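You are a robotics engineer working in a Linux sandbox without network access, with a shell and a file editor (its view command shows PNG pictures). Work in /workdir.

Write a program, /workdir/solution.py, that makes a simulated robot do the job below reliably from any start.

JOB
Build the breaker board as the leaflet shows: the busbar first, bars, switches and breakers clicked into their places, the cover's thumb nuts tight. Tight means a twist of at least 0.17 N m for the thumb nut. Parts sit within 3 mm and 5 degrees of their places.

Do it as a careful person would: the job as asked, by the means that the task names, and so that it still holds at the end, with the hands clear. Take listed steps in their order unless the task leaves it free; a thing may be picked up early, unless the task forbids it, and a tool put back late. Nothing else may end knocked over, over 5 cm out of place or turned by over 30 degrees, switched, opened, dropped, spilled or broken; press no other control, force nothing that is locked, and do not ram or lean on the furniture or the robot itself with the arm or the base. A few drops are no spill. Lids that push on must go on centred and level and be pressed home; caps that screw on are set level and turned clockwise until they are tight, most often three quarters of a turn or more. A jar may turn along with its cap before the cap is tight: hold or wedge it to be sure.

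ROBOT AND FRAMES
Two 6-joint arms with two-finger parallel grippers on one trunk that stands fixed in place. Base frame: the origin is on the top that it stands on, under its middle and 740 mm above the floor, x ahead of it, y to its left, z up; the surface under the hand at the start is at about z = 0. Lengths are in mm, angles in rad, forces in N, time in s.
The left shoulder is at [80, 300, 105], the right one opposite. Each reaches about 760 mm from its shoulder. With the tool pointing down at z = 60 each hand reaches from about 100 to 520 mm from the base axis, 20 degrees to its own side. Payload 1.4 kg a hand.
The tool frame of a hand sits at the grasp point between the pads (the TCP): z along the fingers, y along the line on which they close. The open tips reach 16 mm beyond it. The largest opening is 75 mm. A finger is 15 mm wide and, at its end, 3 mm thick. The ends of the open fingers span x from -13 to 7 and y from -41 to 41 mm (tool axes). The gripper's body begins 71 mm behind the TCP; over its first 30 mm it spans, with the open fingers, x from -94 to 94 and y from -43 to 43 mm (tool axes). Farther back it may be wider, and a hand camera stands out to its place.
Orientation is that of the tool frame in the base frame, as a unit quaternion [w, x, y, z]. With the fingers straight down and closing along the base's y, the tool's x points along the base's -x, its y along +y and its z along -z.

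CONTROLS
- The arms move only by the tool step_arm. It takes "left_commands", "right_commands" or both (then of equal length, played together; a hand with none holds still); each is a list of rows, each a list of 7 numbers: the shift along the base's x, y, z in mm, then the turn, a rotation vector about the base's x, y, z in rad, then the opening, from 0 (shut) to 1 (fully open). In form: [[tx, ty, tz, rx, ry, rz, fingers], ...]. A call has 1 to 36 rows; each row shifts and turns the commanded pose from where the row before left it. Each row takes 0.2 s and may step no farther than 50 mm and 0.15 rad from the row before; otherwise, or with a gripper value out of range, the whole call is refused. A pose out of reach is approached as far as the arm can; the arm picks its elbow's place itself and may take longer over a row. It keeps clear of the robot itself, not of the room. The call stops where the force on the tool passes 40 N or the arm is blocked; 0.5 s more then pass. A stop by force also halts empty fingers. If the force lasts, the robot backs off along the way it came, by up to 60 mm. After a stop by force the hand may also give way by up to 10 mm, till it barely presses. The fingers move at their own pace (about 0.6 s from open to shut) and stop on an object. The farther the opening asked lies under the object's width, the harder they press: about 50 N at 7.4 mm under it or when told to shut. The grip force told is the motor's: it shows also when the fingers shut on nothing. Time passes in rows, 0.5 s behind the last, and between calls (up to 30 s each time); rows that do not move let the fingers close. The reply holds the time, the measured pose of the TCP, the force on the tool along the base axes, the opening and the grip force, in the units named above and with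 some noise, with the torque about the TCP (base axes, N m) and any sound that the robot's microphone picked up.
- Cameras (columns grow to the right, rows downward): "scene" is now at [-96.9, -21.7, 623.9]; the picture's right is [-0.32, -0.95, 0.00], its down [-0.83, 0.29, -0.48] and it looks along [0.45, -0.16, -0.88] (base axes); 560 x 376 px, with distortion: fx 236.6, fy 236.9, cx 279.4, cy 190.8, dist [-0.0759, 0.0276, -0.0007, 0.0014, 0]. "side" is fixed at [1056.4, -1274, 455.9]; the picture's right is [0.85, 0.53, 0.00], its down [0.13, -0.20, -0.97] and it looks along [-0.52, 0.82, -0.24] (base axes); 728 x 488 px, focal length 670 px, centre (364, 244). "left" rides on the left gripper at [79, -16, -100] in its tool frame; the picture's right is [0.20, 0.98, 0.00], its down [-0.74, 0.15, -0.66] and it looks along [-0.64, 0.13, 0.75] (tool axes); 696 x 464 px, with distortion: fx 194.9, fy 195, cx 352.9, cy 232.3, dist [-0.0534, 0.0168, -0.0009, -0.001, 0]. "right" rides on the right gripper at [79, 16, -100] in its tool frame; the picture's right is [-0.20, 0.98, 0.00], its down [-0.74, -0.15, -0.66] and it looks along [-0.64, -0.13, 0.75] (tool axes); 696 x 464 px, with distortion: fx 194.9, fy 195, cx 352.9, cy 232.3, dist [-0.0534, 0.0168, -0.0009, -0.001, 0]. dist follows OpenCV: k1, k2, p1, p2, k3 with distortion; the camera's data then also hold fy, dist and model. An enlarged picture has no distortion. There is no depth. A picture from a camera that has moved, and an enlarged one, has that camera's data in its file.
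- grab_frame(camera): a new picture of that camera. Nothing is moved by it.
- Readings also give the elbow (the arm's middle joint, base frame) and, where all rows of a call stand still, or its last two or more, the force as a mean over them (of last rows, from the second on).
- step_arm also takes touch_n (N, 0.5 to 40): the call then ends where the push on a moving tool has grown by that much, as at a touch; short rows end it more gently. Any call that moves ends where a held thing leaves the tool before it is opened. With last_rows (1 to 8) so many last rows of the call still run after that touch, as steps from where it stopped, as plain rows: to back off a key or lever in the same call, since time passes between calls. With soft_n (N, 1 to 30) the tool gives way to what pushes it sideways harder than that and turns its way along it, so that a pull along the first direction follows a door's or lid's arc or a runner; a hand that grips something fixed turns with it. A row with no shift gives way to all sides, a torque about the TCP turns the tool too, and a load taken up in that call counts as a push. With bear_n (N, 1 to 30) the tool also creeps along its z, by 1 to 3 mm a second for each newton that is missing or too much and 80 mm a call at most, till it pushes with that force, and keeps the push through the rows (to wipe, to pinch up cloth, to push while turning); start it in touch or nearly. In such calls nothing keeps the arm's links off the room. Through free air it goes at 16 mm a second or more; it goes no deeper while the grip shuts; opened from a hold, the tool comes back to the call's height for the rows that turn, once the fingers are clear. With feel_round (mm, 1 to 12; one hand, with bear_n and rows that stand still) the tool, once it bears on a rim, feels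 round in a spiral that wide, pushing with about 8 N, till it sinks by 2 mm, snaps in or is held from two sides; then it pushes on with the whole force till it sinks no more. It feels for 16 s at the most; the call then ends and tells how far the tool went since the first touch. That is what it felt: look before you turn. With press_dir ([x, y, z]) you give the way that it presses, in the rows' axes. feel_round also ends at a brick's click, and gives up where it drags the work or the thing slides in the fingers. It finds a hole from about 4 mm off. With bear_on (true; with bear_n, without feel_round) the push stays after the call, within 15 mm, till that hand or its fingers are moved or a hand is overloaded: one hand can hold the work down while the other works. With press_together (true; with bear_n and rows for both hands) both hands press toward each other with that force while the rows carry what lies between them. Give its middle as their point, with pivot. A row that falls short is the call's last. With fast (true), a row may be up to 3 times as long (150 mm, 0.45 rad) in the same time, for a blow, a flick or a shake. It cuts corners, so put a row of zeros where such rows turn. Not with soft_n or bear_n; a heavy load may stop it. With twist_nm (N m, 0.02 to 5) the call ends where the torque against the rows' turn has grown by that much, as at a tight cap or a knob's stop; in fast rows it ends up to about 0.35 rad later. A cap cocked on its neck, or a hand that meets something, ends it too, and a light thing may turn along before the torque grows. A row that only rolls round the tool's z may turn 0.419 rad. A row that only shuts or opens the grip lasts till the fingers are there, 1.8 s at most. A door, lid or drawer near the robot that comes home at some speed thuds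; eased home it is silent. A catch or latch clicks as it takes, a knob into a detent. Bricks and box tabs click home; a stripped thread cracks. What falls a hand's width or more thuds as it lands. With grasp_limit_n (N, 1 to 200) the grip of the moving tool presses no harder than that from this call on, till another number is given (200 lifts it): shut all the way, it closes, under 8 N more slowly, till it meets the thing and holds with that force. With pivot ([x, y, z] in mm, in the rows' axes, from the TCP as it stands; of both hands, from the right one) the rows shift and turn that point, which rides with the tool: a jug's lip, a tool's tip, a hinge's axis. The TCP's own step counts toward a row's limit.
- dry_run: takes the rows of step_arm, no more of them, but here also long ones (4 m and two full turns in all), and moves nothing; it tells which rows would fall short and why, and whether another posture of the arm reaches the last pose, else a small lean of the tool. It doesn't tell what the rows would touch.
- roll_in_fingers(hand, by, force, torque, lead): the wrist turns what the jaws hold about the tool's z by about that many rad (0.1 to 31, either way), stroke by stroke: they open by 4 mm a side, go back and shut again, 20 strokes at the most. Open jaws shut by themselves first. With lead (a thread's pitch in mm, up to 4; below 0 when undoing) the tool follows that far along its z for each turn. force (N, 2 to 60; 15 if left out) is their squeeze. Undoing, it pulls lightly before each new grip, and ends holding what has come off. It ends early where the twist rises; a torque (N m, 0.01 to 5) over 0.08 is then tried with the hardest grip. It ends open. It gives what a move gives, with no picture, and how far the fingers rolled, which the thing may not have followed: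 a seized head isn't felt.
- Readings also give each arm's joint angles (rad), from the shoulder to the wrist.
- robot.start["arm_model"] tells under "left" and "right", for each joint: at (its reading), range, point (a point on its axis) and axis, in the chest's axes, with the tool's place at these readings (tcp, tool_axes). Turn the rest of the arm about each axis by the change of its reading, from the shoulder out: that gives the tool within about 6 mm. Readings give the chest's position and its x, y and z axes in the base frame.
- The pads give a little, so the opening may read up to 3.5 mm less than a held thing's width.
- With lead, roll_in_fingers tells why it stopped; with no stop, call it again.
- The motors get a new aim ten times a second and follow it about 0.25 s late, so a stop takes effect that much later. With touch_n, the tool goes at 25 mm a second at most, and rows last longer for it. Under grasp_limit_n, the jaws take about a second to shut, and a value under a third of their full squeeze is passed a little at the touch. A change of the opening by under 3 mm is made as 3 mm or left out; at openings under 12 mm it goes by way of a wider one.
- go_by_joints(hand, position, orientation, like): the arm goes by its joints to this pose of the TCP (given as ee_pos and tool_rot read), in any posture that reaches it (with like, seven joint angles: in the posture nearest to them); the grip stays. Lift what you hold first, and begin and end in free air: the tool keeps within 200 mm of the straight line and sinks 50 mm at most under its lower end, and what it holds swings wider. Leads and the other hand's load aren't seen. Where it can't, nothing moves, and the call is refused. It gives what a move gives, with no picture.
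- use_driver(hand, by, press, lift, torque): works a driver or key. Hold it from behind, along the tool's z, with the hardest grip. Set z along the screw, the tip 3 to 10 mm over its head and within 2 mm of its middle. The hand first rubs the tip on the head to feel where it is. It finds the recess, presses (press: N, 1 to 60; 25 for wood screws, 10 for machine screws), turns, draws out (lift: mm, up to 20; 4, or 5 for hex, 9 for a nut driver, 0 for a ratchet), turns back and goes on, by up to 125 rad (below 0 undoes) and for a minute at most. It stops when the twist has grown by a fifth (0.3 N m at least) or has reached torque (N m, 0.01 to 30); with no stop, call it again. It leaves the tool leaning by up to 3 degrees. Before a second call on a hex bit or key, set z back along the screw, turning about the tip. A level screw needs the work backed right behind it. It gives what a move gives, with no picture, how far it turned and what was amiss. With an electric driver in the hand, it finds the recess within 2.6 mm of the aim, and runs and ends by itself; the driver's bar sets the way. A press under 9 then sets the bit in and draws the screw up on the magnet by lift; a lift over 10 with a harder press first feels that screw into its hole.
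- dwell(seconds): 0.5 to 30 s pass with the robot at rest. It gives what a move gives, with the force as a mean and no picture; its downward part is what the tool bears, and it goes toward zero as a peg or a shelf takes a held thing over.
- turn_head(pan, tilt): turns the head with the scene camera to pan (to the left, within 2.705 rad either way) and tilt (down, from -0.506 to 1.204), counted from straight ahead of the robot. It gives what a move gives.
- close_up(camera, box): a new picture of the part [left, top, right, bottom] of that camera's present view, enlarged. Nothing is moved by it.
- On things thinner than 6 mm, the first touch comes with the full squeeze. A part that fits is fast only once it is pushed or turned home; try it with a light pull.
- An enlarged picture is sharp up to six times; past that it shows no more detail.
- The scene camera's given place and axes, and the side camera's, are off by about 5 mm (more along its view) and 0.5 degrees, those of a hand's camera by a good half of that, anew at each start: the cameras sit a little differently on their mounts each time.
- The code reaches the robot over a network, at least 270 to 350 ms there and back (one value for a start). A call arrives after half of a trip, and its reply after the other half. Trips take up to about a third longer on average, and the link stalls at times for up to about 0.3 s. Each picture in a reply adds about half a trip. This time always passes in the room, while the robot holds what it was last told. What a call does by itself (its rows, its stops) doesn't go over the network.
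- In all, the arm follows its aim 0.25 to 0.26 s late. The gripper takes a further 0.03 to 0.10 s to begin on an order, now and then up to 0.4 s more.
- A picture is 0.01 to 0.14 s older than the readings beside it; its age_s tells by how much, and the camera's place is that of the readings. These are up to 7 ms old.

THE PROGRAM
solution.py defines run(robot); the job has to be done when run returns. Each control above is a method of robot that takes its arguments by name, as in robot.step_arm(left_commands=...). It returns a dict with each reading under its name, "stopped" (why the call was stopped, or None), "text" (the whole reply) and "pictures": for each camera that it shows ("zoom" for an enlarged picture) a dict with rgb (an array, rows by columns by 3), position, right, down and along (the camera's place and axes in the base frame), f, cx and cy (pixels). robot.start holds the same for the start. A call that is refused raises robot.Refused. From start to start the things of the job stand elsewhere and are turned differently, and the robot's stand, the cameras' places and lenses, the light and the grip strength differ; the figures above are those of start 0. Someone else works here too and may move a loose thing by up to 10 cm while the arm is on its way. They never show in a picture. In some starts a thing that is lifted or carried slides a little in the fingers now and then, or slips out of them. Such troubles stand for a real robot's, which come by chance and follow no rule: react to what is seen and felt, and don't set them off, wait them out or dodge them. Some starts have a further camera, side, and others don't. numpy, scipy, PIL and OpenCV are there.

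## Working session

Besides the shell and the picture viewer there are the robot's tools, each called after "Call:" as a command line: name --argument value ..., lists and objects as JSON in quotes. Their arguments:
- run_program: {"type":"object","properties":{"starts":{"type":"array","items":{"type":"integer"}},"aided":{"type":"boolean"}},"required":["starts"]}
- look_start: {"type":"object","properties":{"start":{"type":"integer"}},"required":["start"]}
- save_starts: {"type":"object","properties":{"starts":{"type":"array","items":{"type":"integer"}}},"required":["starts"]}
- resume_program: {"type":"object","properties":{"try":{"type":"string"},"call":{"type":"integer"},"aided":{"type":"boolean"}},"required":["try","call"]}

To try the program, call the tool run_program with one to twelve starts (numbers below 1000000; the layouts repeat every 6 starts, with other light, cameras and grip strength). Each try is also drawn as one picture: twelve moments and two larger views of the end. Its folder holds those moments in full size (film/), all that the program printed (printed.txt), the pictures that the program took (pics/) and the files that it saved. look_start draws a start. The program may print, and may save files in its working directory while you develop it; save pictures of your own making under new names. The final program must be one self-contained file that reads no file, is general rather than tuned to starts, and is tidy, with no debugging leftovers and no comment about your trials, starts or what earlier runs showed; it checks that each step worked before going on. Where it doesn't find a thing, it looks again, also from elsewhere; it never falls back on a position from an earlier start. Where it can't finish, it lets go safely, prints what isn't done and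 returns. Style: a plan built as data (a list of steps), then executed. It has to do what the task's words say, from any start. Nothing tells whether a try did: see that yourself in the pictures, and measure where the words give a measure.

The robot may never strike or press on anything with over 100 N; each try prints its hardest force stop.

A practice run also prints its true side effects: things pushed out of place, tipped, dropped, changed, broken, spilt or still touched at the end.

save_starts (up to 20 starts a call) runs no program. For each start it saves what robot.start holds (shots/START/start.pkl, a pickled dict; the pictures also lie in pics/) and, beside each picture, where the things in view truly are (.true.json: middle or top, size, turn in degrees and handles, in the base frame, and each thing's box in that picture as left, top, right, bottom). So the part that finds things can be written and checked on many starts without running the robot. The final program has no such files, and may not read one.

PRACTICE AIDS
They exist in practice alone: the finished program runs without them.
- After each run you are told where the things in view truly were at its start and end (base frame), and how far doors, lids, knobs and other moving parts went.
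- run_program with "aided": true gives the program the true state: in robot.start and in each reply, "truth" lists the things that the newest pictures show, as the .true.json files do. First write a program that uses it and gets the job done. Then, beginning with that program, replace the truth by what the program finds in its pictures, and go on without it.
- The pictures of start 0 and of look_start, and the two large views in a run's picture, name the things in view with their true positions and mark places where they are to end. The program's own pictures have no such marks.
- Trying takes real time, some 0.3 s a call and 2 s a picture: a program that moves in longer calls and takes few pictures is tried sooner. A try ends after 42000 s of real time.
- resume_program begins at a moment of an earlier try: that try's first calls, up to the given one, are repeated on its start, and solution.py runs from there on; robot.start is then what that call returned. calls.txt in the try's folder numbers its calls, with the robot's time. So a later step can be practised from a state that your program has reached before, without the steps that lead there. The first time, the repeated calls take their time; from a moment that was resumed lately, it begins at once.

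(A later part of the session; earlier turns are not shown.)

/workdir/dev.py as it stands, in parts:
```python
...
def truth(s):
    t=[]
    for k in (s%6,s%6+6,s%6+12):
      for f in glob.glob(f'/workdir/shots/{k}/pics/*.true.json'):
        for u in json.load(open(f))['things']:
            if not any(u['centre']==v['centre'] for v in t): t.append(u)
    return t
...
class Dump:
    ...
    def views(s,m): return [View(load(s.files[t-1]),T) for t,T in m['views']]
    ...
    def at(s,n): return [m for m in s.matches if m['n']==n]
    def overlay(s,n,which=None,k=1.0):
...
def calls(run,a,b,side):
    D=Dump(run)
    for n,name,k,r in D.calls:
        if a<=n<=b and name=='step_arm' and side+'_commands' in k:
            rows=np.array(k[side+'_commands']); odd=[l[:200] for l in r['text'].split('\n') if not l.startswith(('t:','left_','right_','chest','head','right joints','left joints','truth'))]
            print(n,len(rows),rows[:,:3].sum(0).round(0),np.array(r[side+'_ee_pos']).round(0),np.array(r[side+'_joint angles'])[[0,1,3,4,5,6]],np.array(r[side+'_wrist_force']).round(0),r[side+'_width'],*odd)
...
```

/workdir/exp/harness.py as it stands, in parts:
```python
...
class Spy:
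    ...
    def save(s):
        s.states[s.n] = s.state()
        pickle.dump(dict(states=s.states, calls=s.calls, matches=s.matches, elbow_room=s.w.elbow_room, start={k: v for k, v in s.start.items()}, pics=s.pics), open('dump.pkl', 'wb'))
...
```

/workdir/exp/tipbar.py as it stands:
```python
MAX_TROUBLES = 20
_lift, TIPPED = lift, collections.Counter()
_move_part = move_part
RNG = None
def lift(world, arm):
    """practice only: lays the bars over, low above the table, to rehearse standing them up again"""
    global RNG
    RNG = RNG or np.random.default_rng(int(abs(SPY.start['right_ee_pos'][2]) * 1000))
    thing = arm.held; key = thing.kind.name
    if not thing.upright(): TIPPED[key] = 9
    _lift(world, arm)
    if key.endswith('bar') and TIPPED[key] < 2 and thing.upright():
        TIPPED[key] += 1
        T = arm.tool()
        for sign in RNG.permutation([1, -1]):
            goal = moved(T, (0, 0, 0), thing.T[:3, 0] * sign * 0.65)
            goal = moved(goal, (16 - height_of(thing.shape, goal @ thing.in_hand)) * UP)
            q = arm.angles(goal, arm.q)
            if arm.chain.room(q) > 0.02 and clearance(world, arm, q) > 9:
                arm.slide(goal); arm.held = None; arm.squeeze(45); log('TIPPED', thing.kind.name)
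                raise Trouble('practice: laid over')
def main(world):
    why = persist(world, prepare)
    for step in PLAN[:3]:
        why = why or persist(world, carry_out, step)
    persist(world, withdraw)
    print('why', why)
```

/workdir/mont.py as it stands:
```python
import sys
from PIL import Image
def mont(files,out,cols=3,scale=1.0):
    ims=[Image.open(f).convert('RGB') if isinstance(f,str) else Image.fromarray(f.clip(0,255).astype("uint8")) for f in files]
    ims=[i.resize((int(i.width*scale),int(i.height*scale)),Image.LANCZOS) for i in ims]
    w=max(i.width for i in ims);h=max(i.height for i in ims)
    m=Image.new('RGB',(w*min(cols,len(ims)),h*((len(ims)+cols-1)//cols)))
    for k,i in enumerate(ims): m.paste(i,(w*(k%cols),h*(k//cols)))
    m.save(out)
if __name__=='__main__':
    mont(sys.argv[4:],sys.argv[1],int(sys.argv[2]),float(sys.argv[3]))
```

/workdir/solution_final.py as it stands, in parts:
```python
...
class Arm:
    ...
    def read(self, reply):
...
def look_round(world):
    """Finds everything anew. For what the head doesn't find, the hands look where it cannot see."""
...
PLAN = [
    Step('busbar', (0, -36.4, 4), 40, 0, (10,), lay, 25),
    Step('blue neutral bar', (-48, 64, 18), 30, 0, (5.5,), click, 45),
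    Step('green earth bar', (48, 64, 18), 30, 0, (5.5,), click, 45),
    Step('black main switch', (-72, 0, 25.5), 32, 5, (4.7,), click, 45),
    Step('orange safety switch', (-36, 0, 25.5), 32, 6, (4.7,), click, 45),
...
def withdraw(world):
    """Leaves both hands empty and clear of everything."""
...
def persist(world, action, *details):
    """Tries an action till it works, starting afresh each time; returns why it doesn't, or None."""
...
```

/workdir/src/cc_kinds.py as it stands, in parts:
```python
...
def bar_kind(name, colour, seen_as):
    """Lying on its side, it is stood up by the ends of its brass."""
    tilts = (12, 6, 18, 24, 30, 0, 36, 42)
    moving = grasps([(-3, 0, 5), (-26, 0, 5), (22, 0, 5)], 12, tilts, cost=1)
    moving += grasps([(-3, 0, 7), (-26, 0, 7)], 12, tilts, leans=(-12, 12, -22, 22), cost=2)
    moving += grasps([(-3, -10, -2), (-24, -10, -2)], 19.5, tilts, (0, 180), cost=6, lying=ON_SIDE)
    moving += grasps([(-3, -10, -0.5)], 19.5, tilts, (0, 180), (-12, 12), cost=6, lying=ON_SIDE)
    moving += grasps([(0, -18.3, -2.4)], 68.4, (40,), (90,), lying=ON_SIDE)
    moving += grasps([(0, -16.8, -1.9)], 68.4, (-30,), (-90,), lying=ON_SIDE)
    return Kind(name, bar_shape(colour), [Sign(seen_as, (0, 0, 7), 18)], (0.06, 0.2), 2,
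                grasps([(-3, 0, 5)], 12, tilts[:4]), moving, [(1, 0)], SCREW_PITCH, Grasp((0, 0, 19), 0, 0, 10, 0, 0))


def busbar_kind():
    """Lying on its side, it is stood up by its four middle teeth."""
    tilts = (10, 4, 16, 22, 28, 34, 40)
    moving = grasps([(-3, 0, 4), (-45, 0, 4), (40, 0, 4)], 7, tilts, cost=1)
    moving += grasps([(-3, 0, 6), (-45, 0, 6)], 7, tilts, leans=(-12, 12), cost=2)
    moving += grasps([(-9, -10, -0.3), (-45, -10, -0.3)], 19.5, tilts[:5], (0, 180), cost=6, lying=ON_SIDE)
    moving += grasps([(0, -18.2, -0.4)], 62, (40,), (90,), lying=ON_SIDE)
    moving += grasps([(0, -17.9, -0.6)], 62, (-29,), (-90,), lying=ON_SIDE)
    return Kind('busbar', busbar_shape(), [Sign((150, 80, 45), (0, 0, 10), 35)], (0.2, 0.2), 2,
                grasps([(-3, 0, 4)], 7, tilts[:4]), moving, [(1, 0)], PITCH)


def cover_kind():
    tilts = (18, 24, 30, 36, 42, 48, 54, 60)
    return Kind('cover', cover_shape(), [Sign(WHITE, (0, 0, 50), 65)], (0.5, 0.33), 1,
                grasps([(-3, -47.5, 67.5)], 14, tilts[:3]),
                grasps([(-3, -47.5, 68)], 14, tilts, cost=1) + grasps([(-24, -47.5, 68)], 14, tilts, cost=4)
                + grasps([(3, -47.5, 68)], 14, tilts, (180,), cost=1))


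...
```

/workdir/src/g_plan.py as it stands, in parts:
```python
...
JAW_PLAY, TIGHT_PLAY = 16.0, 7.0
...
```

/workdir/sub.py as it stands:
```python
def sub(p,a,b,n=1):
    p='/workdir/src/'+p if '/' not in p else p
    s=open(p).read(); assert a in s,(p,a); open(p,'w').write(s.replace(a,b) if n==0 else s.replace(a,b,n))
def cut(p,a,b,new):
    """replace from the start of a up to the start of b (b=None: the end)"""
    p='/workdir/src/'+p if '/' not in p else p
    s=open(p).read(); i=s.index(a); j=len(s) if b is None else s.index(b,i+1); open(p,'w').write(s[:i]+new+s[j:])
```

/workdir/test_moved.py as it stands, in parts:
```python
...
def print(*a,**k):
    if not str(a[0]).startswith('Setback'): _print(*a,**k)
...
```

```bash
cd /workdir && sed -i "s/key.endswith('bar') and/key.endswith(' bar') and/" exp/tipbar.py && sed -i 's/^MAX_TROUBLES = 20/MAX_TROUBLES = 8/' exp/tipbar.py && ./mk exp/tipbar.py; cat > t.py <<'E'
exec(open('/workdir/dev.py').read())
D=Dump('050_start121')
ims=D.overlay(60)
Image.fromarray(np.hstack([cv2.resize(i,None,fx=.7,fy=.7,interpolation=cv2.INTER_AREA) for i in ims[:2]])).save('pics/a.png')
E
python3 t.py
```

```text
Traceback (most recent call last):
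  File "/workdir/t.py", line 4, in <module>
    Image.fromarray(np.hstack([cv2.resize(i,None,fx=.7,fy=.7,interpolation=cv2.INTER_AREA) for i in ims[:2]])).save('pics/a.png')
                    ~~~~~~~~~^^^^^^^^^^^^^^^^^^^^^^^^^^^^^^^^^^^^^^^^^^^^^^^^^^^^^^^^^^^^^^^^^^^^^^^^^^^^^^^^
ValueError: all the input array dimensions except for the concatenation axis must match exactly, but along dimension 0, the array at index 0 has size 325 and the array at index 1 has size 322
```

Call:
run_program --starts '[123,124]' --aided true

```text
start 123: the program ran to its end; ended at 750 s after 401 calls; force stops 0; side effects: none; picture: runs/051_start123/film.png
truly, at the start (base frame, mm): comb busbar middle [418.0, -408.0, 10.0], turned -59.0 degrees; breaker board cover middle [700.0, -302.0, 41.0], turned -52.0 degrees; blue neutral bar middle [506.0, -327.0, 10.0], turned -72.0 degrees; green earth bar middle [575.0, -491.0, 10.0], turned -14.0 degrees; black main switch middle [353.0, 155.0, 37.0], turned -73.0 degrees; orange safety switch middle [176.0, -94.0, 37.0], turned -67.0 degrees; red breaker middle [133.0, 23.0, 37.0], turned -64.0 degrees; yellow breaker middle [402.0, 74.0, 37.0], turned -40.0 degrees; yellow breaker middle [84.0, -78.0, 37.0], turned -41.0 degrees; blue breaker middle [240.0, 24.0, 37.0], turned -28.0 degrees; blue breaker middle [120.0, 130.0, 37.0], turned -67.0 degrees; green breaker middle [202.0, 101.0, 37.0], turned -59.0 degrees; thumb nut middle [259.0, -195.0, 9.0], turned -23.0 degrees; thumb nut middle [280.0, -247.0, 9.0], turned -27.0 degrees; torch middle [297.0, 410.0, 22.0], turned -25.0 degrees; leaflet middle [656.0, 61.0, 133.0], turned -46.0 degrees
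truly, at the end (base frame, mm): comb busbar middle [384.0, -181.0, 14.0], turned -45.0 degrees; breaker board cover middle [700.0, -302.0, 41.0], turned -52.0 degrees; blue neutral bar middle [421.0, -76.0, 28.0], turned -45.0 degrees; green earth bar middle [489.0, -144.0, 28.0], turned -45.0 degrees; black main switch middle [353.0, 155.0, 37.0], turned -73.0 degrees; orange safety switch middle [176.0, -94.0, 37.0], turned -67.0 degrees; red breaker middle [133.0, 23.0, 37.0], turned -64.0 degrees; yellow breaker middle [402.0, 74.0, 37.0], turned -40.0 degrees; yellow breaker middle [84.0, -78.0, 37.0], turned -41.0 degrees; blue breaker middle [240.0, 24.0, 37.0], turned -28.0 degrees; blue breaker middle [120.0, 130.0, 37.0], turned -67.0 degrees; green breaker middle [202.0, 101.0, 37.0], turned -59.0 degrees; thumb nut middle [259.0, -195.0, 9.0], turned -23.0 degrees; thumb nut middle [280.0, -247.0, 9.0], turned -27.0 degrees; torch middle [297.0, 410.0, 22.0], turned -25.0 degrees; leaflet middle [656.0, 61.0, 133.0], turned -46.0 degrees
[92] TROUBLE practice: laid over
Setback: practice: laid over.
[126] TROUBLE a part has slipped out of the fingers
Setback: a part has slipped out of the fingers.
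[157] TROUBLE practice: laid over
Setback: practice: laid over.
[276] TROUBLE practice: laid over
Setback: practice: laid over.
[304] TROUBLE practice: laid over
Setback: practice: laid over.
why None
calls 401 pics 179 sim 750s real 891s cpu 231s built 3

start 124: the program ran to its end; ended at 729 s after 380 calls; force stops 0; side effects: none; picture: runs/051_start124/film.png
truly, at the start (base frame, mm): comb busbar middle [410.0, -455.0, 10.0], turned -76.0 degrees; breaker board cover middle [675.0, -326.0, 41.0], turned -45.0 degrees; blue neutral bar middle [496.0, -322.0, 10.0], turned -52.0 degrees; green earth bar middle [567.0, -396.0, 10.0], turned -73.0 degrees; black main switch middle [302.0, 95.0, 37.0], turned -63.0 degrees; orange safety switch middle [176.0, -131.0, 37.0], turned -34.0 degrees; red breaker middle [117.0, 18.0, 37.0], turned -65.0 degrees; yellow breaker middle [347.0, 23.0, 37.0], turned -73.0 degrees; yellow breaker middle [67.0, 110.0, 37.0], turned -11.0 degrees; blue breaker middle [97.0, -111.0, 37.0], turned -46.0 degrees; blue breaker middle [166.0, -4.0, 37.0], turned -43.0 degrees; green breaker middle [213.0, 140.0, 37.0], turned -41.0 degrees; thumb nut middle [275.0, -78.0, 9.0], turned -57.0 degrees; thumb nut middle [297.0, -233.0, 9.0], turned -47.0 degrees; torch middle [297.0, 410.0, 22.0], turned -25.0 degrees; leaflet middle [700.0, -44.0, 133.0], turned -47.0 degrees
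truly, at the end (base frame, mm): comb busbar middle [384.0, -181.0, 14.0], turned -45.0 degrees; breaker board cover middle [675.0, -326.0, 41.0], turned -45.0 degrees; blue neutral bar middle [421.0, -76.0, 28.0], turned 135.0 degrees; green earth bar middle [489.0, -144.0, 28.0], turned -45.0 degrees; black main switch middle [302.0, 95.0, 37.0], turned -63.0 degrees; orange safety switch middle [176.0, -131.0, 37.0], turned -34.0 degrees; red breaker middle [117.0, 18.0, 37.0], turned -65.0 degrees; yellow breaker middle [347.0, 23.0, 37.0], turned -73.0 degrees; yellow breaker middle [67.0, 110.0, 37.0], turned -11.0 degrees; blue breaker middle [97.0, -111.0, 37.0], turned -46.0 degrees; blue breaker middle [166.0, -4.0, 37.0], turned -43.0 degrees; green breaker middle [213.0, 140.0, 37.0], turned -41.0 degrees; thumb nut middle [275.0, -78.0, 9.0], turned -57.0 degrees; thumb nut middle [297.0, -233.0, 9.0], turned -47.0 degrees; torch middle [297.0, 410.0, 22.0], turned -25.0 degrees
[91] TROUBLE practice: laid over
Setback: practice: laid over.
[119] TROUBLE practice: laid over
Setback: practice: laid over.
[149] TROUBLE practice: laid over
Setback: practice: laid over.
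[166] TROUBLE the blue neutral bar is not where it was
Setback: the blue neutral bar is not where it was.
why None
calls 380 pics 178 sim 728s real 910s cpu 238s built 3
```

View /workdir/pics/a.png

```text
The path /workdir/pics/a.png does not exist. Please provide a valid path.
```

```bash
cd /workdir && for s in 123 124; do ./lg 051 $s 85 400 | cut -c1-170 | grep "MOVE\|TROUBLE\|at grasp\|in hand\|put down\|TIPPED\|truth.*\(neutral\|earth\)" | head -60; echo; done
```

```text
[86] at grasp [0. 0.4 0.2 -0.2 -0.3 0.1] [1.1 -0.1 0.4] 
[90] in hand [0.3 0. 0.1 -0.3 0.1 0.5] 10.9 
[92] TIPPED blue neutral bar 
[92] TROUBLE practice: laid over 
[106] MOVE blue neutral bar [510.4 -321.2] right cost 2.0 tip [-3. 0. 5.] tilt 6 lean 0 w 12 direct 
[124] at grasp [0.4 0.2 1.3 0.1 -0.6 0.2] [1.2 0.4 -1.4] 
[126] TROUBLE a part has slipped out of the fingers 
[140] MOVE blue neutral bar [511.7 -320.4] right cost 3.9 tip [-3. 0. 5.] tilt 12 lean 0 w 12 direct 
[151] at grasp [-0.5 0. 0.9 -0. 0. -0.1] [-0.9 0.4 -0.9] 
[155] in hand [0.2 -0. 1.3 0.2 -0.6 0.4] 10.9 
[157] TIPPED blue neutral bar 
[157] TROUBLE practice: laid over 
[171] MOVE blue neutral bar [522.3 -315. ] right cost 7.2 tip [22. 0. 5.] tilt 12 lean 0 w 12 [490. -320.] 
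[180] at grasp [-0.2 0.4 0.3 0.1 -0.3 0.1] [-1.3 1. -0.1] 
[184] in hand [-0.6 -0.3 0.9 0.1 0.2 0.3] 10.9 
[193] put down [-3.1 1. 0.4 0.7 1.1 -0.1] [-2.4 -0.1 4.1] 
[200] MOVE blue neutral bar [486.7 -321.5] right cost 0.0 tip [-3. 0. 5.] tilt 12 lean 0 w 12 direct 
[218] at grasp [0.9 -0.3 0.7 -0.6 -0.2 0.3] [-1.1 -0.4 -0.7] 
[224] in hand [1.5 -0.1 1.6 0.1 -0.1 0.3] 11.2 
[255] MOVE green earth bar [564. -484.9] right cost 3.0 tip [-3. 0. 5.] tilt 24 lean 0 w 12 direct 
[270] at grasp [1.1 0.1 -0. -0.2 0. 0.4] [1.9 -1. 0.7] 
[274] in hand [2.2 0. 0.9 0.3 -0.6 0.5] 11.2 
[276] TIPPED green earth bar 
[276] TROUBLE practice: laid over 
[290] MOVE green earth bar [561. -495.1] right cost 6.0 tip [-3. 0. 5.] tilt 24 lean 0 w 12 direct 
[298] at grasp [0.4 0. -0.1 -0.3 0.1 -0.1] [-4. 2.6 -0.5] 
[302] in hand [1.7 0. -0.3 0.6 -0.4 0.5] 10.9 
[304] TIPPED green earth bar 
[304] TROUBLE practice: laid over 
[318] MOVE green earth bar [556.5 -509.2] right cost 7.9 tip [-26. 0. 5.] tilt 18 lean 0 w 12 [490. -500.] 
[331] at grasp [-0.3 -0.4 -0.4 -0.6 0.3 0.2] [0.5 -0.5 0.8] 
[335] in hand [1. 0.2 0.3 0.2 -0.4 0.4] 10.9 
[344] put down [-0.1 -0.2 0.1 0.1 0.9 -0. ] [-2.2 1.2 2.8] 
[349] MOVE green earth bar [489.3 -499.8] right cost 0.0 tip [-3. 0. 5.] tilt 12 lean 0 w 12 direct 
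[359] at grasp [-0.6 -0.4 0.3 -0. -0.8 0.1] [1. 0. 0.] 
[363] in hand [-0.8 -0. -0.5 0.2 0.3 0.2] 10.9 

[85] at grasp [0.7 0.1 -0. -0.1 -0.1 0.1] [-1.4 0.7 0.7] 
[89] in hand [1. -0. -0.5 -0.1 -0.4 0.2] 10.9 
[91] TIPPED blue neutral bar 
[91] TROUBLE practice: laid over 
[105] MOVE blue neutral bar [508.9 -312.7] right cost 6.7 tip [-26. 0. 5.] tilt 24 lean 0 w 12 [460. -350.] 
[113] at grasp [-0.4 0.2 -0.3 0. -0.3 0.2] [1.1 0. 0.1] 
[117] in hand [-1.2 0.4 0.6 0.3 0.4 0.1] 10.9 
[119] TIPPED blue neutral bar 
[119] TROUBLE practice: laid over 
[133] MOVE green earth bar [573.4 -394.2] right cost 9.1 tip [-3. 0. 7.] tilt 17 lean 12 w 12 [490. -500.] 
[143] at grasp [-0.3 0.9 -0.5 -0.1 0. -0. ] [-2.5 1. -1.3] 
[147] in hand [-0.6 -2.2 1.6 2.3 0. -0.9] 10.9 
[149] TIPPED green earth bar 
[149] TROUBLE practice: laid over 
[163] MOVE blue neutral bar [515.5 -302.4] right cost 9.6 tip [-26. 0. 5.] tilt 18 lean 0 w 12 [460. -350.] 
[166] TROUBLE the blue neutral bar is not where it was 
[180] MOVE blue neutral bar [478.3 -369.1] right cost 8.9 tip [-3. -2. 10.] tilt 90 lean 0 w 20 [499.9 -381.1] 
[189] at grasp [0.6 -0.7 0.7 -0.2 0.1 0.3] [-1.7 -0.3 -0.1] 
[193] in hand [-0.9 -0.9 1. 0.6 -0.2 -0.5] 17.9 
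[200] put down [3. 0.6 1.6 -1.3 -0.6 -0.1] [-0.9 0.3 2.8] 
[207] MOVE blue neutral bar [496.9 -384.3] right cost 3.7 tip [0. -2. 18.] tilt 50 lean 0 w 68 [489.5 -437.6] 
[229] at grasp [-1.5 -0.4 -0.3 -0.4 -0.5 -0.1] [-0.3 0.2 -0.1] 
[237] in hand [-1.4 -1.2 -0.8 0.6 -1.5 -0.3] 70.8 
[244] put down [0.7 -0.8 -2.3 0.3 0.4 -0.4] [-1.9 -0.6 -0.2] 
[251] MOVE blue neutral bar [488.9 -434.4] right cost 0.0 tip [-3. 0. 5.] tilt 12 lean 0 w 12 direct 
[261] at grasp [0.3 -0.2 0.6 0. -0.3 0. ] [1.1 -0.4 0.1] 
[267] in hand [1.5 0.1 0.9 0.6 -0.3 0.2] 10.9 
[301] MOVE green earth bar [580.7 -387.3] right cost 17.7 tip [-3. 0. 7.] tilt 17 lean 12 w 12 [520. -380.] 
[314] at grasp [0. 0.2 -0.6 0.1 -0.7 0. ] [1.4 0.1 0.6] 
[318] in hand [0.4 -0. -1.5 4.2 0.6 -0. ] 10.9 
[326] put down [-1.5 -3.6 -0.7 -0. 0.9 -0.8] [-1.9 0.1 2.7] 
[331] MOVE green earth bar [517.8 -384.6] right cost 0.0 tip [-3. 0. 5.] tilt 12 lean 0 w 12 direct 
[339] at grasp [-0.7 -0.3 -0.6 0. -0.3 0.2] [0.8 -0.1 1. ] 
[343] in hand [0.4 0.1 -0.6 0.1 -0.2 0. ] 10.9 
```

```bash
cd /workdir && grep -n "truth.*\(neutral\|earth\)\|find blue n\|TROUBLE" runs/051_start124/log.txt | cut -c1-200 | head -30; cat > t.py <<'E'
exec(open('/workdir/dev.py').read())
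calls('051_start123',120,127,'right')
print([ (u['name'],u['size']) for u in truth(0) if 'bar' in u['name'] or 'nut' in u['name']])
D=Dump('051_start124')
ims=D.overlay(237)[1:2]+D.overlay(244 if D.at(244) else [m['n'] for m in D.matches if 238<m['n']<244][0])[1:2]
ims=[D.views(D.at(237)[0])[1].rgb]+ims[1:]
Image.fromarray(np.hstack([cv2.resize(i,(600,400),interpolation=cv2.INTER_AREA) for i in ims[:2]])).save('pics/a.png')
E
python3 t.py
```

```text
3:[1]       truth blue neutral bar [496.0, -322.0, 10.0] -52.0 {'tilt': 0, 'foot_top_z': [0.0, 19.0]}
4:[1]       truth green earth bar [567.0, -396.0, 10.0] -73.0 {'tilt': 0, 'foot_top_z': [0.0, 19.0]}
32:[16] find blue neutral bar [(0.34, [502.0, -321.0], [0.0, -0.0, 1.0]), (np.float64(0.0), [748.0, -356.0], [-0.0, -0.0, 1.0]), (np.float64(0.0), [623.0, -162.0], [-0.0, 0.0, 1.0])]
88:[87]       truth blue neutral bar [495.0, -323.0, 30.0] -52.0 {'tilt': 1, 'foot_top_z': [20.0, 40.0]}
91:[90]       truth blue neutral bar [498.0, -319.0, 26.0] -52.0 {'tilt': 36, 'foot_top_z': [14.0, 37.0]}
92:[91]       truth blue neutral bar [503.0, -314.0, 10.0] -54.0 {'tilt': 0, 'foot_top_z': [0.0, 19.0]}
94:[91] TROUBLE practice: laid over
108:[105] find blue neutral bar [(0.36, [509.0, -313.0], [0.0, -0.0, 1.0]), (np.float64(0.12), [504.0, -316.0], [0.0, 1.0, 0.0]), (np.float64(0.03), [664.0, -178.0], [0.0, 1.0, 0.0])]
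116:[114]       truth blue neutral bar [503.0, -315.0, 10.0] -54.0 {'tilt': 0, 'foot_top_z': [0.0, 19.0]}
117:[115]       truth blue neutral bar [501.0, -315.0, 30.0] -54.0 {'tilt': 1, 'foot_top_z': [21.0, 40.0]}
118:[116]       truth blue neutral bar [501.0, -315.0, 31.0] -54.0 {'tilt': 1, 'foot_top_z': [21.0, 41.0]}
121:[118]       truth blue neutral bar [503.0, -311.0, 26.0] -55.0 {'tilt': 36, 'foot_top_z': [14.0, 38.0]}
122:[119]       truth blue neutral bar [514.0, -303.0, 6.0] -56.0 {'tilt': 90, 'foot_top_z': [0.0, 12.0]}
124:[119] TROUBLE practice: laid over
138:[133] find blue neutral bar [(0.48, [511.0, -306.0], [0.0, 1.0, 0.0]), (np.float64(0.15), [516.0, -302.0], [0.0, -0.0, 1.0]), (np.float64(0.03), [661.0, -176.0], [0.0, 1.0, -0.0])]
147:[144]       truth green earth bar [567.0, -396.0, 12.0] -72.0 {'tilt': 14, 'foot_top_z': [1.0, 23.0]}
148:[145]       truth green earth bar [566.0, -396.0, 38.0] -72.0 {'tilt': 14, 'foot_top_z': [27.0, 49.0]}
151:[148]       truth green earth bar [567.0, -392.0, 15.0] -72.0 {'tilt': 49, 'foot_top_z': [4.0, 26.0]}
152:[149]       truth green earth bar [565.0, -394.0, 9.0] -73.0 {'tilt': 62, 'foot_top_z': [0.0, 19.0]}
154:[149] TROUBLE practice: laid over
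155:[150]       truth green earth bar [564.0, -394.0, 9.0] -73.0 {'tilt': 70, 'foot_top_z': [0.0, 17.0]}
156:[151]       truth green earth bar [575.0, -391.0, 10.0] -72.0 {'tilt': 0, 'foot_top_z': [0.0, 19.0]}
167:[163] find blue neutral bar [(np.float64(0.15), [515.0, -302.0], [0.0, 0.0, 1.0]), (np.float64(0.0), [640.0, -169.0], [0.0, 0.0, 1.0]), (np.float64(0.0), [761.0, -356.0], [0.0, -0.0, 1.0])]
174:[164]       truth blue neutral bar [480.0, -366.0, 6.0] -59.0 {'tilt': 90, 'foot_top_z': [0.0, 12.0]}
176:[166] TROUBLE the blue neutral bar is not where it was
190:[180] find blue neutral bar [(0.55, [478.0, -369.0], [0.0, 1.0, 0.0]), (np.float64(0.18), [483.0, -366.0], [0.0, -0.0, 1.0]), (np.float64(0.03), [661.0, -177.0], [0.0, 1.0, 0.0])]
197:[190]       truth blue neutral bar [481.0, -366.0, 6.0] -60.0 {'tilt': 90, 'foot_top_z': [0.0, 12.0]}
198:[191]       truth blue neutral bar [480.0, -365.0, 25.0] -60.0 {'tilt': 91, 'foot_top_z': [18.0, 32.0]}
199:[192]       truth blue neutral bar [479.0, -365.0, 25.0] -60.0 {'tilt': 91, 'foot_top_z': [19.0, 32.0]}
203:[194]       truth blue neutral bar [485.0, -382.0, 35.0] 84.0 {'tilt': 88, 'foot_top_z': [28.0, 42.0]}
120 2 [0. 3. 2.] [ 518. -328.   16.] [-0.02  0.83  1.07  1.32  1.45 -1.88] [ 3.  0. -0.] 27.9
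121 2 [-1.  0. -3.] [ 518. -328.   17.] [-0.02  0.83  1.07  1.33  1.45 -1.88] [-2. -1. -1.] 27.9
122 2 [1. 1. 4.] [ 518. -328.   16.] [-0.02  0.83  1.07  1.32  1.44 -1.88] [-0. -0. -1.] 27.9
123 2 [ 0. -2.  1.] [ 518. -329.   17.] [-0.02  0.83  1.07  1.32  1.44 -1.88] [ 2.  0. -0.] 27.9
124 2 [-0. -1.  1.] [ 518. -328.   17.] [-0.02  0.83  1.07  1.32  1.45 -1.87] [ 1.  0. -1.] 27.9
125 3 [0. 0. 0.] [ 518. -328.   17.] [-0.01  0.83  1.07  1.32  1.45 -1.87] [ 2. -0. -0.] 10.9
126 5 [ 0. -0. 28.] [ 520. -328.   42.] [-0.01  0.83  0.98  1.42  1.45 -1.87] [-0. -0. -1.] 0.0 stopped in row 5 (right hand): the held thing left the tool; the commanded pose is now the measured one
127 3 [0. 0. 0.] [ 519. -328.   42.] [-0.02  0.83  0.98  1.42  1.45 -1.88] [-1.  1.  1.] 6.1
[('comb busbar', [176.0, 7.0, 20.0]), ('blue neutral bar', [76.0, 12.0, 19.0]), ('green earth bar', [76.0, 12.0, 19.0]), ('thumb nut', [25.0, 25.0, 18.0]), ('thumb nut', [25.0, 25.0, 18.0])]
```

View /workdir/pics/a.png

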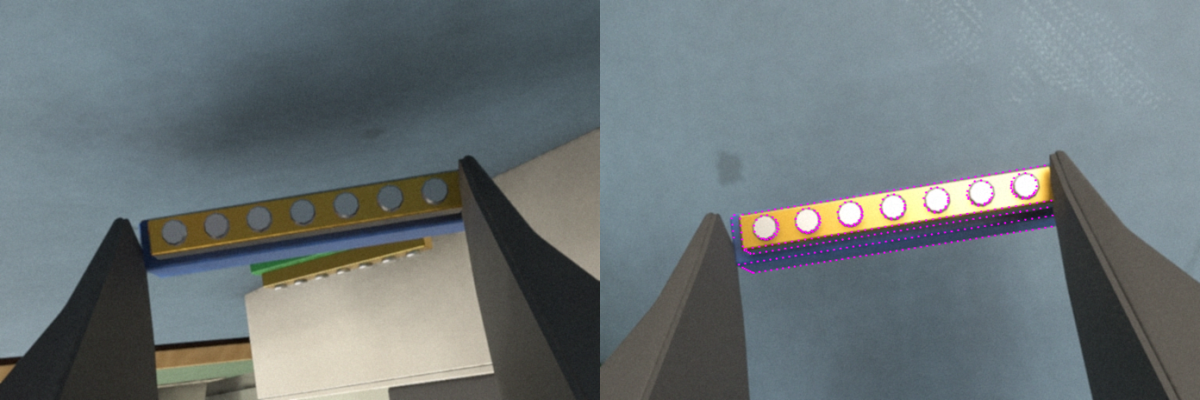

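```bash
cd /workdir && for s in 120 121 122; do grep "truth comb\|at grasp\|TROUBLE\|MOVE" runs/050_start$s/log.txt | cut -c1-150 | awk -F'[][]' '$2>36' | head -24; echo; done; cat > t.py <<'E'
exec(open('/workdir/dev.py').read())
D=Dump('050_start121')
ims=[v.rgb for v in D.views(D.at(60)[0])]
Image.fromarray(np.hstack([cv2.resize(i,(600,400),interpolation=cv2.INTER_AREA) for i in ims[:2]])).save('pics/a.png')
E
python3 t.py
```

```text
[49] MOVE busbar [ 439.4 -400.2] right cost 3.0 tip [-3.  0.  4.] tilt 10 lean 0 w 7 direct
[59]   at grasp [ 0.3  0.   0.3 -0.1 -0.   0.1] [-1.1  0.3 -0.2]
[61]       truth comb busbar [436.0, -401.0, 29.0] -21.0 {'tilt': 3, 'foot_top_z': [18.0, 41.0]}
[64]       truth comb busbar [436.0, -401.0, 30.0] -21.0 {'tilt': 3, 'foot_top_z': [18.0, 41.0]}
[65]       truth comb busbar [435.0, -408.0, 25.0] -22.0 {'tilt': 34, 'foot_top_z': [13.0, 37.0]}
[66]       truth comb busbar [436.0, -406.0, 4.0] -20.0 {'tilt': 90, 'foot_top_z': [0.0, 7.0]}
[66] TROUBLE practice: laid over
[80] MOVE busbar [ 432.9 -413.9] right cost 9.2 tip [-45.  -0.  10.] tilt 90 lean 0 w 20 [ 402.5 -449.6]
[94]   at grasp [-0.2 -0.3 -0.3 -0.7  0.   0.2] [ 1.  -0.4  1.1]
[95]       truth comb busbar [436.0, -405.0, 4.0] -20.0 {'tilt': 90, 'foot_top_z': [0.0, 7.0]}
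[96]       truth comb busbar [434.0, -404.0, 20.0] -20.0 {'tilt': 90, 'foot_top_z': [15.0, 25.0]}
[100]       truth comb busbar [399.0, -440.0, 31.0] 15.0 {'tilt': 89, 'foot_top_z': [27.0, 35.0]}
[104]       truth comb busbar [400.0, -441.0, 13.0] 15.0 {'tilt': 89, 'foot_top_z': [8.0, 18.0]}
[105]       truth comb busbar [398.0, -440.0, 4.0] 15.0 {'tilt': 89, 'foot_top_z': [0.0, 8.0]}
[112] MOVE busbar [ 401. -449.] right cost 3.1 tip [ 0. -1. 18.] tilt 61 lean 0 w 62 [ 398.6 -438. ]
[129]       truth comb busbar [399.0, -442.0, 4.0] 15.0 {'tilt': 96, 'foot_top_z': [-1.0, 9.0]}
[130]       truth comb busbar [399.0, -444.0, 4.0] 15.0 {'tilt': 97, 'foot_top_z': [-1.0, 9.0]}
[131]       truth comb busbar [399.0, -445.0, 4.0] 15.0 {'tilt': 96, 'foot_top_z': [-1.0, 9.0]}
[136]   at grasp [ 1.  -0.4 -0.7  0.2 -0.4 -0.1] [-1.1  0.5  3. ]
[137]       truth comb busbar [401.0, -446.0, 4.0] 15.0 {'tilt': 90, 'foot_top_z': [0.0, 7.0]}
[137] TROUBLE the fingers missed the busbar
[151] MOVE busbar [ 403.4 -454.2] right cost 6.2 tip [ 0. -1. 18.] tilt 61 lean 0 w 62 [ 398.6 -438. ]
[168]       truth comb busbar [403.0, -448.0, 4.0] 15.0 {'tilt': 92, 'foot_top_z': [0.0, 8.0]}
[169]       truth comb busbar [403.0, -451.0, 4.0] 15.0 {'tilt': 90, 'foot_top_z': [0.0, 7.0]}

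[49] MOVE busbar [ 318.9 -473.4] right cost 3.8 tip [ 0. -1. 18.] tilt 61 lean 0 w 62 [ 340.3 -497.6]
[63]       truth comb busbar [331.0, -480.0, 4.0] -58.0 {'tilt': 95, 'foot_top_z': [-1.0, 8.0]}
[63]   at grasp [ 0.4 -0.1 -0.7  0.1  0.2  0.2] [ 3.5 -0.1  2.9]
[64]       truth comb busbar [331.0, -482.0, 4.0] -57.0 {'tilt': 90, 'foot_top_z': [0.0, 7.0]}
[64] TROUBLE the fingers missed the busbar
[78] MOVE busbar [ 317.6 -475.3] right cost 6.5 tip [ 0. -1. 18.] tilt 61 lean 0 w 62 [ 340.3 -497.6]
[87]       truth comb busbar [329.0, -483.0, 4.0] -58.0 {'tilt': 97, 'foot_top_z': [-1.0, 9.0]}
[88]       truth comb busbar [329.0, -484.0, 4.0] -58.0 {'tilt': 97, 'foot_top_z': [-1.0, 9.0]}
[89]       truth comb busbar [328.0, -486.0, 4.0] -58.0 {'tilt': 97, 'foot_top_z': [-1.0, 9.0]}
[92]   at grasp [ 1.3 -0.1 -0.3 -0.3 -0.1 -0.1] [0.  1.  4.6]
[93]       truth comb busbar [326.0, -487.0, 4.0] -59.0 {'tilt': 90, 'foot_top_z': [0.0, 7.0]}
[93] TROUBLE the fingers missed the busbar
[107] MOVE busbar [ 312.6 -480.3] right cost 8.6 tip [-45.  -0.  10.] tilt 90 lean 0 w 20 [ 340.9 -479.9]
[118]   at grasp [ 0.9  0.   0.1  0.4 -0.2  0. ] [-1.4  1.3 -1.2]
[119]       truth comb busbar [326.0, -487.0, 4.0] -58.0 {'tilt': 90, 'foot_top_z': [0.0, 7.0]}
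[120]       truth comb busbar [328.0, -489.0, 26.0] -58.0 {'tilt': 90, 'foot_top_z': [23.0, 30.0]}
[121]       truth comb busbar [327.0, -488.0, 26.0] -58.0 {'tilt': 90, 'foot_top_z': [23.0, 30.0]}
[123]       truth comb busbar [327.0, -488.0, 27.0] -58.0 {'tilt': 90, 'foot_top_z': [23.0, 30.0]}
[124]       truth comb busbar [345.0, -479.0, 32.0] 5.0 {'tilt': 90, 'foot_top_z': [29.0, 36.0]}
[125]       truth comb busbar [345.0, -479.0, 33.0] 5.0 {'tilt': 90, 'foot_top_z': [29.0, 36.0]}
[128]       truth comb busbar [343.0, -477.0, 13.0] 5.0 {'tilt': 90, 'foot_top_z': [10.0, 17.0]}
[129]       truth comb busbar [341.0, -476.0, 5.0] 6.0 {'tilt': 89, 'foot_top_z': [0.0, 10.0]}
[131]       truth comb busbar [341.0, -476.0, 4.0] 6.0 {'tilt': 90, 'foot_top_z': [0.0, 7.0]}
[135] MOVE busbar [ 336.3 -477.7] right cost 3.8 tip [ 0. -1. 18.] tilt 61 lean 0 w 62 [ 340.3 -497.6]

[50] MOVE busbar [ 368.  -451.5] right cost 8.9 tip [-45.  -0.  10.] tilt 90 lean 0 w 20 [ 340.9 -479.9]
[61]   at grasp [-0.5 -0.  -1.  -0.1 -0.2  0.2] [0.  0.8 1.3]
[62]       truth comb busbar [371.0, -450.0, 4.0] -39.0 {'tilt': 90, 'foot_top_z': [0.0, 7.0]}
[63]       truth comb busbar [370.0, -450.0, 23.0] -39.0 {'tilt': 90, 'foot_top_z': [19.0, 28.0]}
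[65]       truth comb busbar [370.0, -450.0, 24.0] -39.0 {'tilt': 90, 'foot_top_z': [19.0, 28.0]}
[67]       truth comb busbar [336.0, -478.0, 32.0] 5.0 {'tilt': 90, 'foot_top_z': [28.0, 36.0]}
[71]       truth comb busbar [335.0, -477.0, 10.0] 5.0 {'tilt': 90, 'foot_top_z': [7.0, 14.0]}
[72]       truth comb busbar [334.0, -476.0, 4.0] 5.0 {'tilt': 89, 'foot_top_z': [0.0, 9.0]}
[79] MOVE busbar [ 337.8 -480.7] right cost 3.3 tip [ 0. -1. 18.] tilt 61 lean 0 w 62 [ 340.3 -497.6]
[96]       truth comb busbar [335.0, -477.0, 4.0] 6.0 {'tilt': 92, 'foot_top_z': [0.0, 7.0]}
[97]       truth comb busbar [335.0, -478.0, 4.0] 6.0 {'tilt': 96, 'foot_top_z': [-1.0, 9.0]}
[98]       truth comb busbar [335.0, -479.0, 4.0] 5.0 {'tilt': 95, 'foot_top_z': [0.0, 8.0]}
[101]   at grasp [ 0.8 -0.6 -0.6 -0.1  0.7  0.2] [-1.3  1.5  2.8]
[102]       truth comb busbar [327.0, -481.0, 4.0] 5.0 {'tilt': 90, 'foot_top_z': [0.0, 7.0]}
[102] TROUBLE the fingers missed the busbar
[117] MOVE busbar [ 331.  -484.4] right cost 5.2 tip [ 0. -0. 18.] tilt 50 lean 0 w 62 [ 341.3 -467.9]
[130]       truth comb busbar [327.0, -482.0, 4.0] 5.0 {'tilt': 90, 'foot_top_z': [0.0, 7.0]}
[132]       truth comb busbar [328.0, -482.0, 4.0] 5.0 {'tilt': 90, 'foot_top_z': [0.0, 7.0]}
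[133]       truth comb busbar [328.0, -483.0, 4.0] 5.0 {'tilt': 90, 'foot_top_z': [0.0, 7.0]}
[133]   at grasp [-0.3  0.7 -0.6  0.1 -0.3 -0.3] [-3.8  3.3  5.9]
[134]       truth comb busbar [326.0, -486.0, 4.0] 6.0 {'tilt': 90, 'foot_top_z': [0.0, 7.0]}
[134] TROUBLE the fingers missed the busbar
[135]       truth comb busbar [327.0, -487.0, 4.0] 5.0 {'tilt': 90, 'foot_top_z': [0.0, 7.0]}
[148] MOVE busbar [ 331.5 -490.5] right cost 6.2 tip [ 0. -1. 18.] tilt 61 lean 0 w 62 [ 340.3 -497.6]
```

View /workdir/pics/a.png

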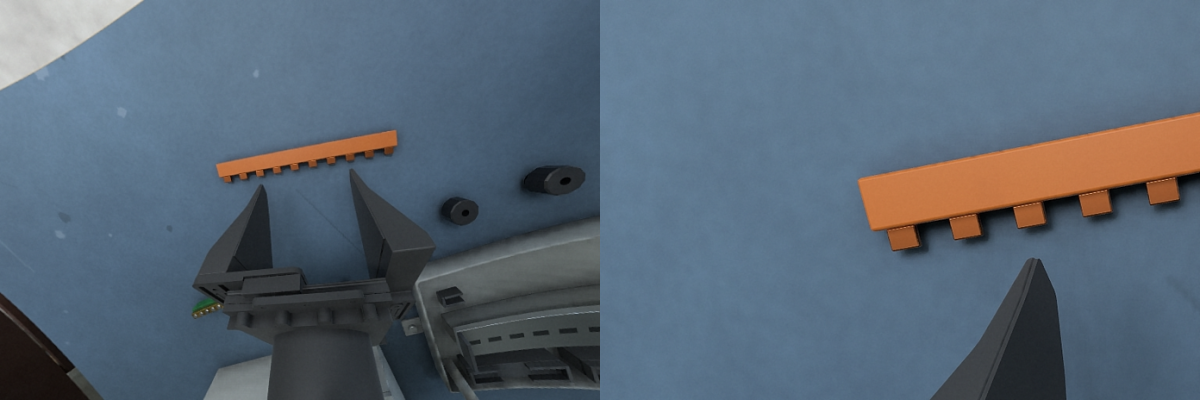

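```bash
cd /workdir && cat > exp/teeth.py <<'E'
RESUMES=[('050_start121',35)]; MAX_TROUBLES=2; JAW_PLAY=7.0
def main(world):
    withdraw(world); look_round(world)
    why = persist(world, carry_out, PLAN[0])
E
./mk exp/teeth.py
```

```text
(no output)
```

Call:
resume_program --try "050_start121" --call 35 --aided true

```text
start 121: the program ran to its end; ended at 202 s after 62 calls; force stops 0; side effects: none; picture: runs/052_start121/film.png
truly, at the start (base frame, mm): comb busbar middle [339.0, -476.0, 10.0], turned -59.0 degrees; breaker board cover middle [636.0, -340.0, 41.0], turned -42.0 degrees; blue neutral bar middle [468.0, -399.0, 10.0], turned -45.0 degrees; green earth bar middle [534.0, -513.0, 10.0], turned -39.0 degrees; black main switch middle [251.0, 72.0, 37.0], turned -30.0 degrees; orange safety switch middle [128.0, -158.0, 37.0], turned -37.0 degrees; red breaker middle [36.0, -86.0, 37.0], turned -53.0 degrees; yellow breaker middle [200.0, -57.0, 37.0], turned -27.0 degrees; yellow breaker middle [59.0, 113.0, 37.0], turned -73.0 degrees; blue breaker middle [240.0, -100.0, 37.0], turned -28.0 degrees; blue breaker middle [111.0, -2.0, 37.0], turned -29.0 degrees; green breaker middle [184.0, 124.0, 37.0], turned -67.0 degrees; thumb nut middle [266.0, -270.0, 9.0], turned -37.0 degrees; thumb nut middle [320.0, -323.0, 9.0], turned -39.0 degrees; torch middle [262.0, 375.0, 22.0], turned -25.0 degrees; leaflet middle [648.0, -26.0, 133.0], turned -46.0 degrees
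truly, at the end (base frame, mm): comb busbar middle [335.0, -500.0, 4.0], turned -59.0 degrees; breaker board cover middle [636.0, -340.0, 41.0], turned -42.0 degrees; blue neutral bar middle [468.0, -399.0, 10.0], turned -45.0 degrees; green earth bar middle [534.0, -513.0, 10.0], turned -39.0 degrees; black main switch middle [251.0, 72.0, 37.0], turned -30.0 degrees; orange safety switch middle [128.0, -158.0, 37.0], turned -37.0 degrees; red breaker middle [36.0, -86.0, 37.0], turned -53.0 degrees; yellow breaker middle [200.0, -57.0, 37.0], turned -27.0 degrees; yellow breaker middle [59.0, 113.0, 37.0], turned -73.0 degrees; blue breaker middle [240.0, -100.0, 37.0], turned -28.0 degrees; blue breaker middle [111.0, -2.0, 37.0], turned -29.0 degrees; green breaker middle [184.0, 124.0, 37.0], turned -67.0 degrees; thumb nut middle [266.0, -270.0, 9.0], turned -37.0 degrees; thumb nut middle [320.0, -323.0, 9.0], turned -39.0 degrees; torch middle [262.0, 375.0, 22.0], turned -25.0 degrees; leaflet middle [648.0, -26.0, 133.0], turned -46.0 degrees
[67] TROUBLE the fingers missed the busbar
Setback: the fingers missed the busbar.
[97] TROUBLE the fingers missed the busbar
calls 97 pics 33 sim 201s real 145s cpu 51s built 0
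```

```bash
cd /workdir && cat > t.py <<'E'
from sub import *
f='src/cc_kinds.py'
s=open(f).read(); o=open('src_bak8/cc_kinds.py').read()
a,b='def busbar_kind','def cover_kind'
s=s[:s.index(a)]+o[o.index(a):o.index(b)]+s[s.index(b):]
s=s.replace("68.4, (40,)","69.5, (40,)").replace("68.4, (-30,)","69.5, (-30,)")
open(f,'w').write(s)
E
PYTHONPATH=. python3 t.py; diff -r src src_bak8; sed -i 's/sign \* 0.65)/sign * 0.8)/; s/(16 - height_of/(24 - height_of/; s/TIPPED\[key\] < 2/TIPPED[key] < 3/; s/^MAX_TROUBLES = 8/MAX_TROUBLES = 12/' exp/tipbar.py; ./mk exp/tipbar.py
```

```text
diff -r src/cc_kinds.py src_bak8/cc_kinds.py
7,8d6
< ON_SIDE = turn(math.pi / 2, 0, 0)
< TOPPLE = 0.25                                       # how far a small part may be tipped when it is let go, rad
57,65c55,58
<         self.rests = [np.eye(4)] + [self.on_table(turn(x * math.pi / 2, y * math.pi / 2, 0)) for x, y in falls]
< 
<     def on_table(self, T):
<         return moved(T, -np.r_[apply(T, self.shape.middle)[:2], height_of(self.shape, T)])
< 
<     def landings(self, rest):
<         """The poses from which it settles into a rest; a low thing leaves the hand no room to roll it all the way."""
<         angles = (TOPPLE, -TOPPLE) if self.shape.high[2] < 25 else ()
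<         return [rest] + [self.on_table(turn(angle, 0, 0) @ rest) for angle in angles]
---
>         self.rests = [np.eye(4)]
>         for x, y in falls:
>             T = turn(x * math.pi / 2, y * math.pi / 2, 0)
>             self.rests.append(moved(T, -np.r_[apply(T, shape.middle)[:2], height_of(shape, T)]))
94d86
<     """Lying on its side, it is stood up by the ends of its brass."""
96,101d87
<     moving = grasps([(-3, 0, 5), (-26, 0, 5), (22, 0, 5)], 12, tilts, cost=1)
<     moving += grasps([(-3, 0, 7), (-26, 0, 7)], 12, tilts, leans=(-12, 12, -22, 22), cost=2)
<     moving += grasps([(-3, -10, -2), (-24, -10, -2)], 19.5, tilts, (0, 180), cost=6, lying=ON_SIDE)
<     moving += grasps([(-3, -10, -0.5)], 19.5, tilts, (0, 180), (-12, 12), cost=6, lying=ON_SIDE)
<     moving += grasps([(0, -18.3, -2.4)], 69.5, (40,), (90,), lying=ON_SIDE)
<     moving += grasps([(0, -16.8, -1.9)], 69.5, (-30,), (-90,), lying=ON_SIDE)
103c89,92
<                 grasps([(-3, 0, 5)], 12, tilts[:4]), moving, [(1, 0)], SCREW_PITCH, Grasp((0, 0, 19), 0, 0, 10, 0, 0))
---
>                 grasps([(-3, 0, 5)], 12, tilts[:4]),
>                 grasps([(-3, 0, 5), (-26, 0, 5), (22, 0, 5)], 12, tilts, cost=1)
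>                 + grasps([(-3, 0, 7), (-26, 0, 7)], 12, tilts, leans=(-12, 12, -22, 22), cost=2),
>                 period=SCREW_PITCH, pushing=Grasp((0, 0, 19), 0, 0, 10, 0, 0))
diff -r src/g_plan.py src_bak8/g_plan.py
129,130c129
<                 resting = thing.kind.levelled(end)
<                 cost += min(worst, *(2 * pick_cost(world, o.arm, thing, resting, o.grasp) for o in next_holds))
---
>                 cost += min(worst, *(2 * pick_cost(world, o.arm, thing, end, o.grasp) for o in next_holds))
145a145
>         usable = sorted((hold for hold in holds if hold.grasp.suits(rest)), key=lambda o: o.cost)[:6]
148,153c148,151
<                     if grasp.suits(rest) and any(map(grasp.suits, kind.landings(kind.rests[0])))]
<         for landing in kind.landings(rest):
<             usable = sorted((hold for hold in holds if hold.grasp.suits(landing)), key=lambda o: o.cost)[:6]
<             move = usable and best_place(world, thing, usable, landing, then, math.inf if thing.upright() else 6)
<             if move or thing.upright() and then:
<                 return move or None
---
>                     if grasp.suits(rest) and grasp.suits(kind.rests[0])]
>         move = usable and best_place(world, thing, usable, rest, then, math.inf if thing.upright() else 6)
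>         if move or thing.upright() and then:
>             return move or None
```

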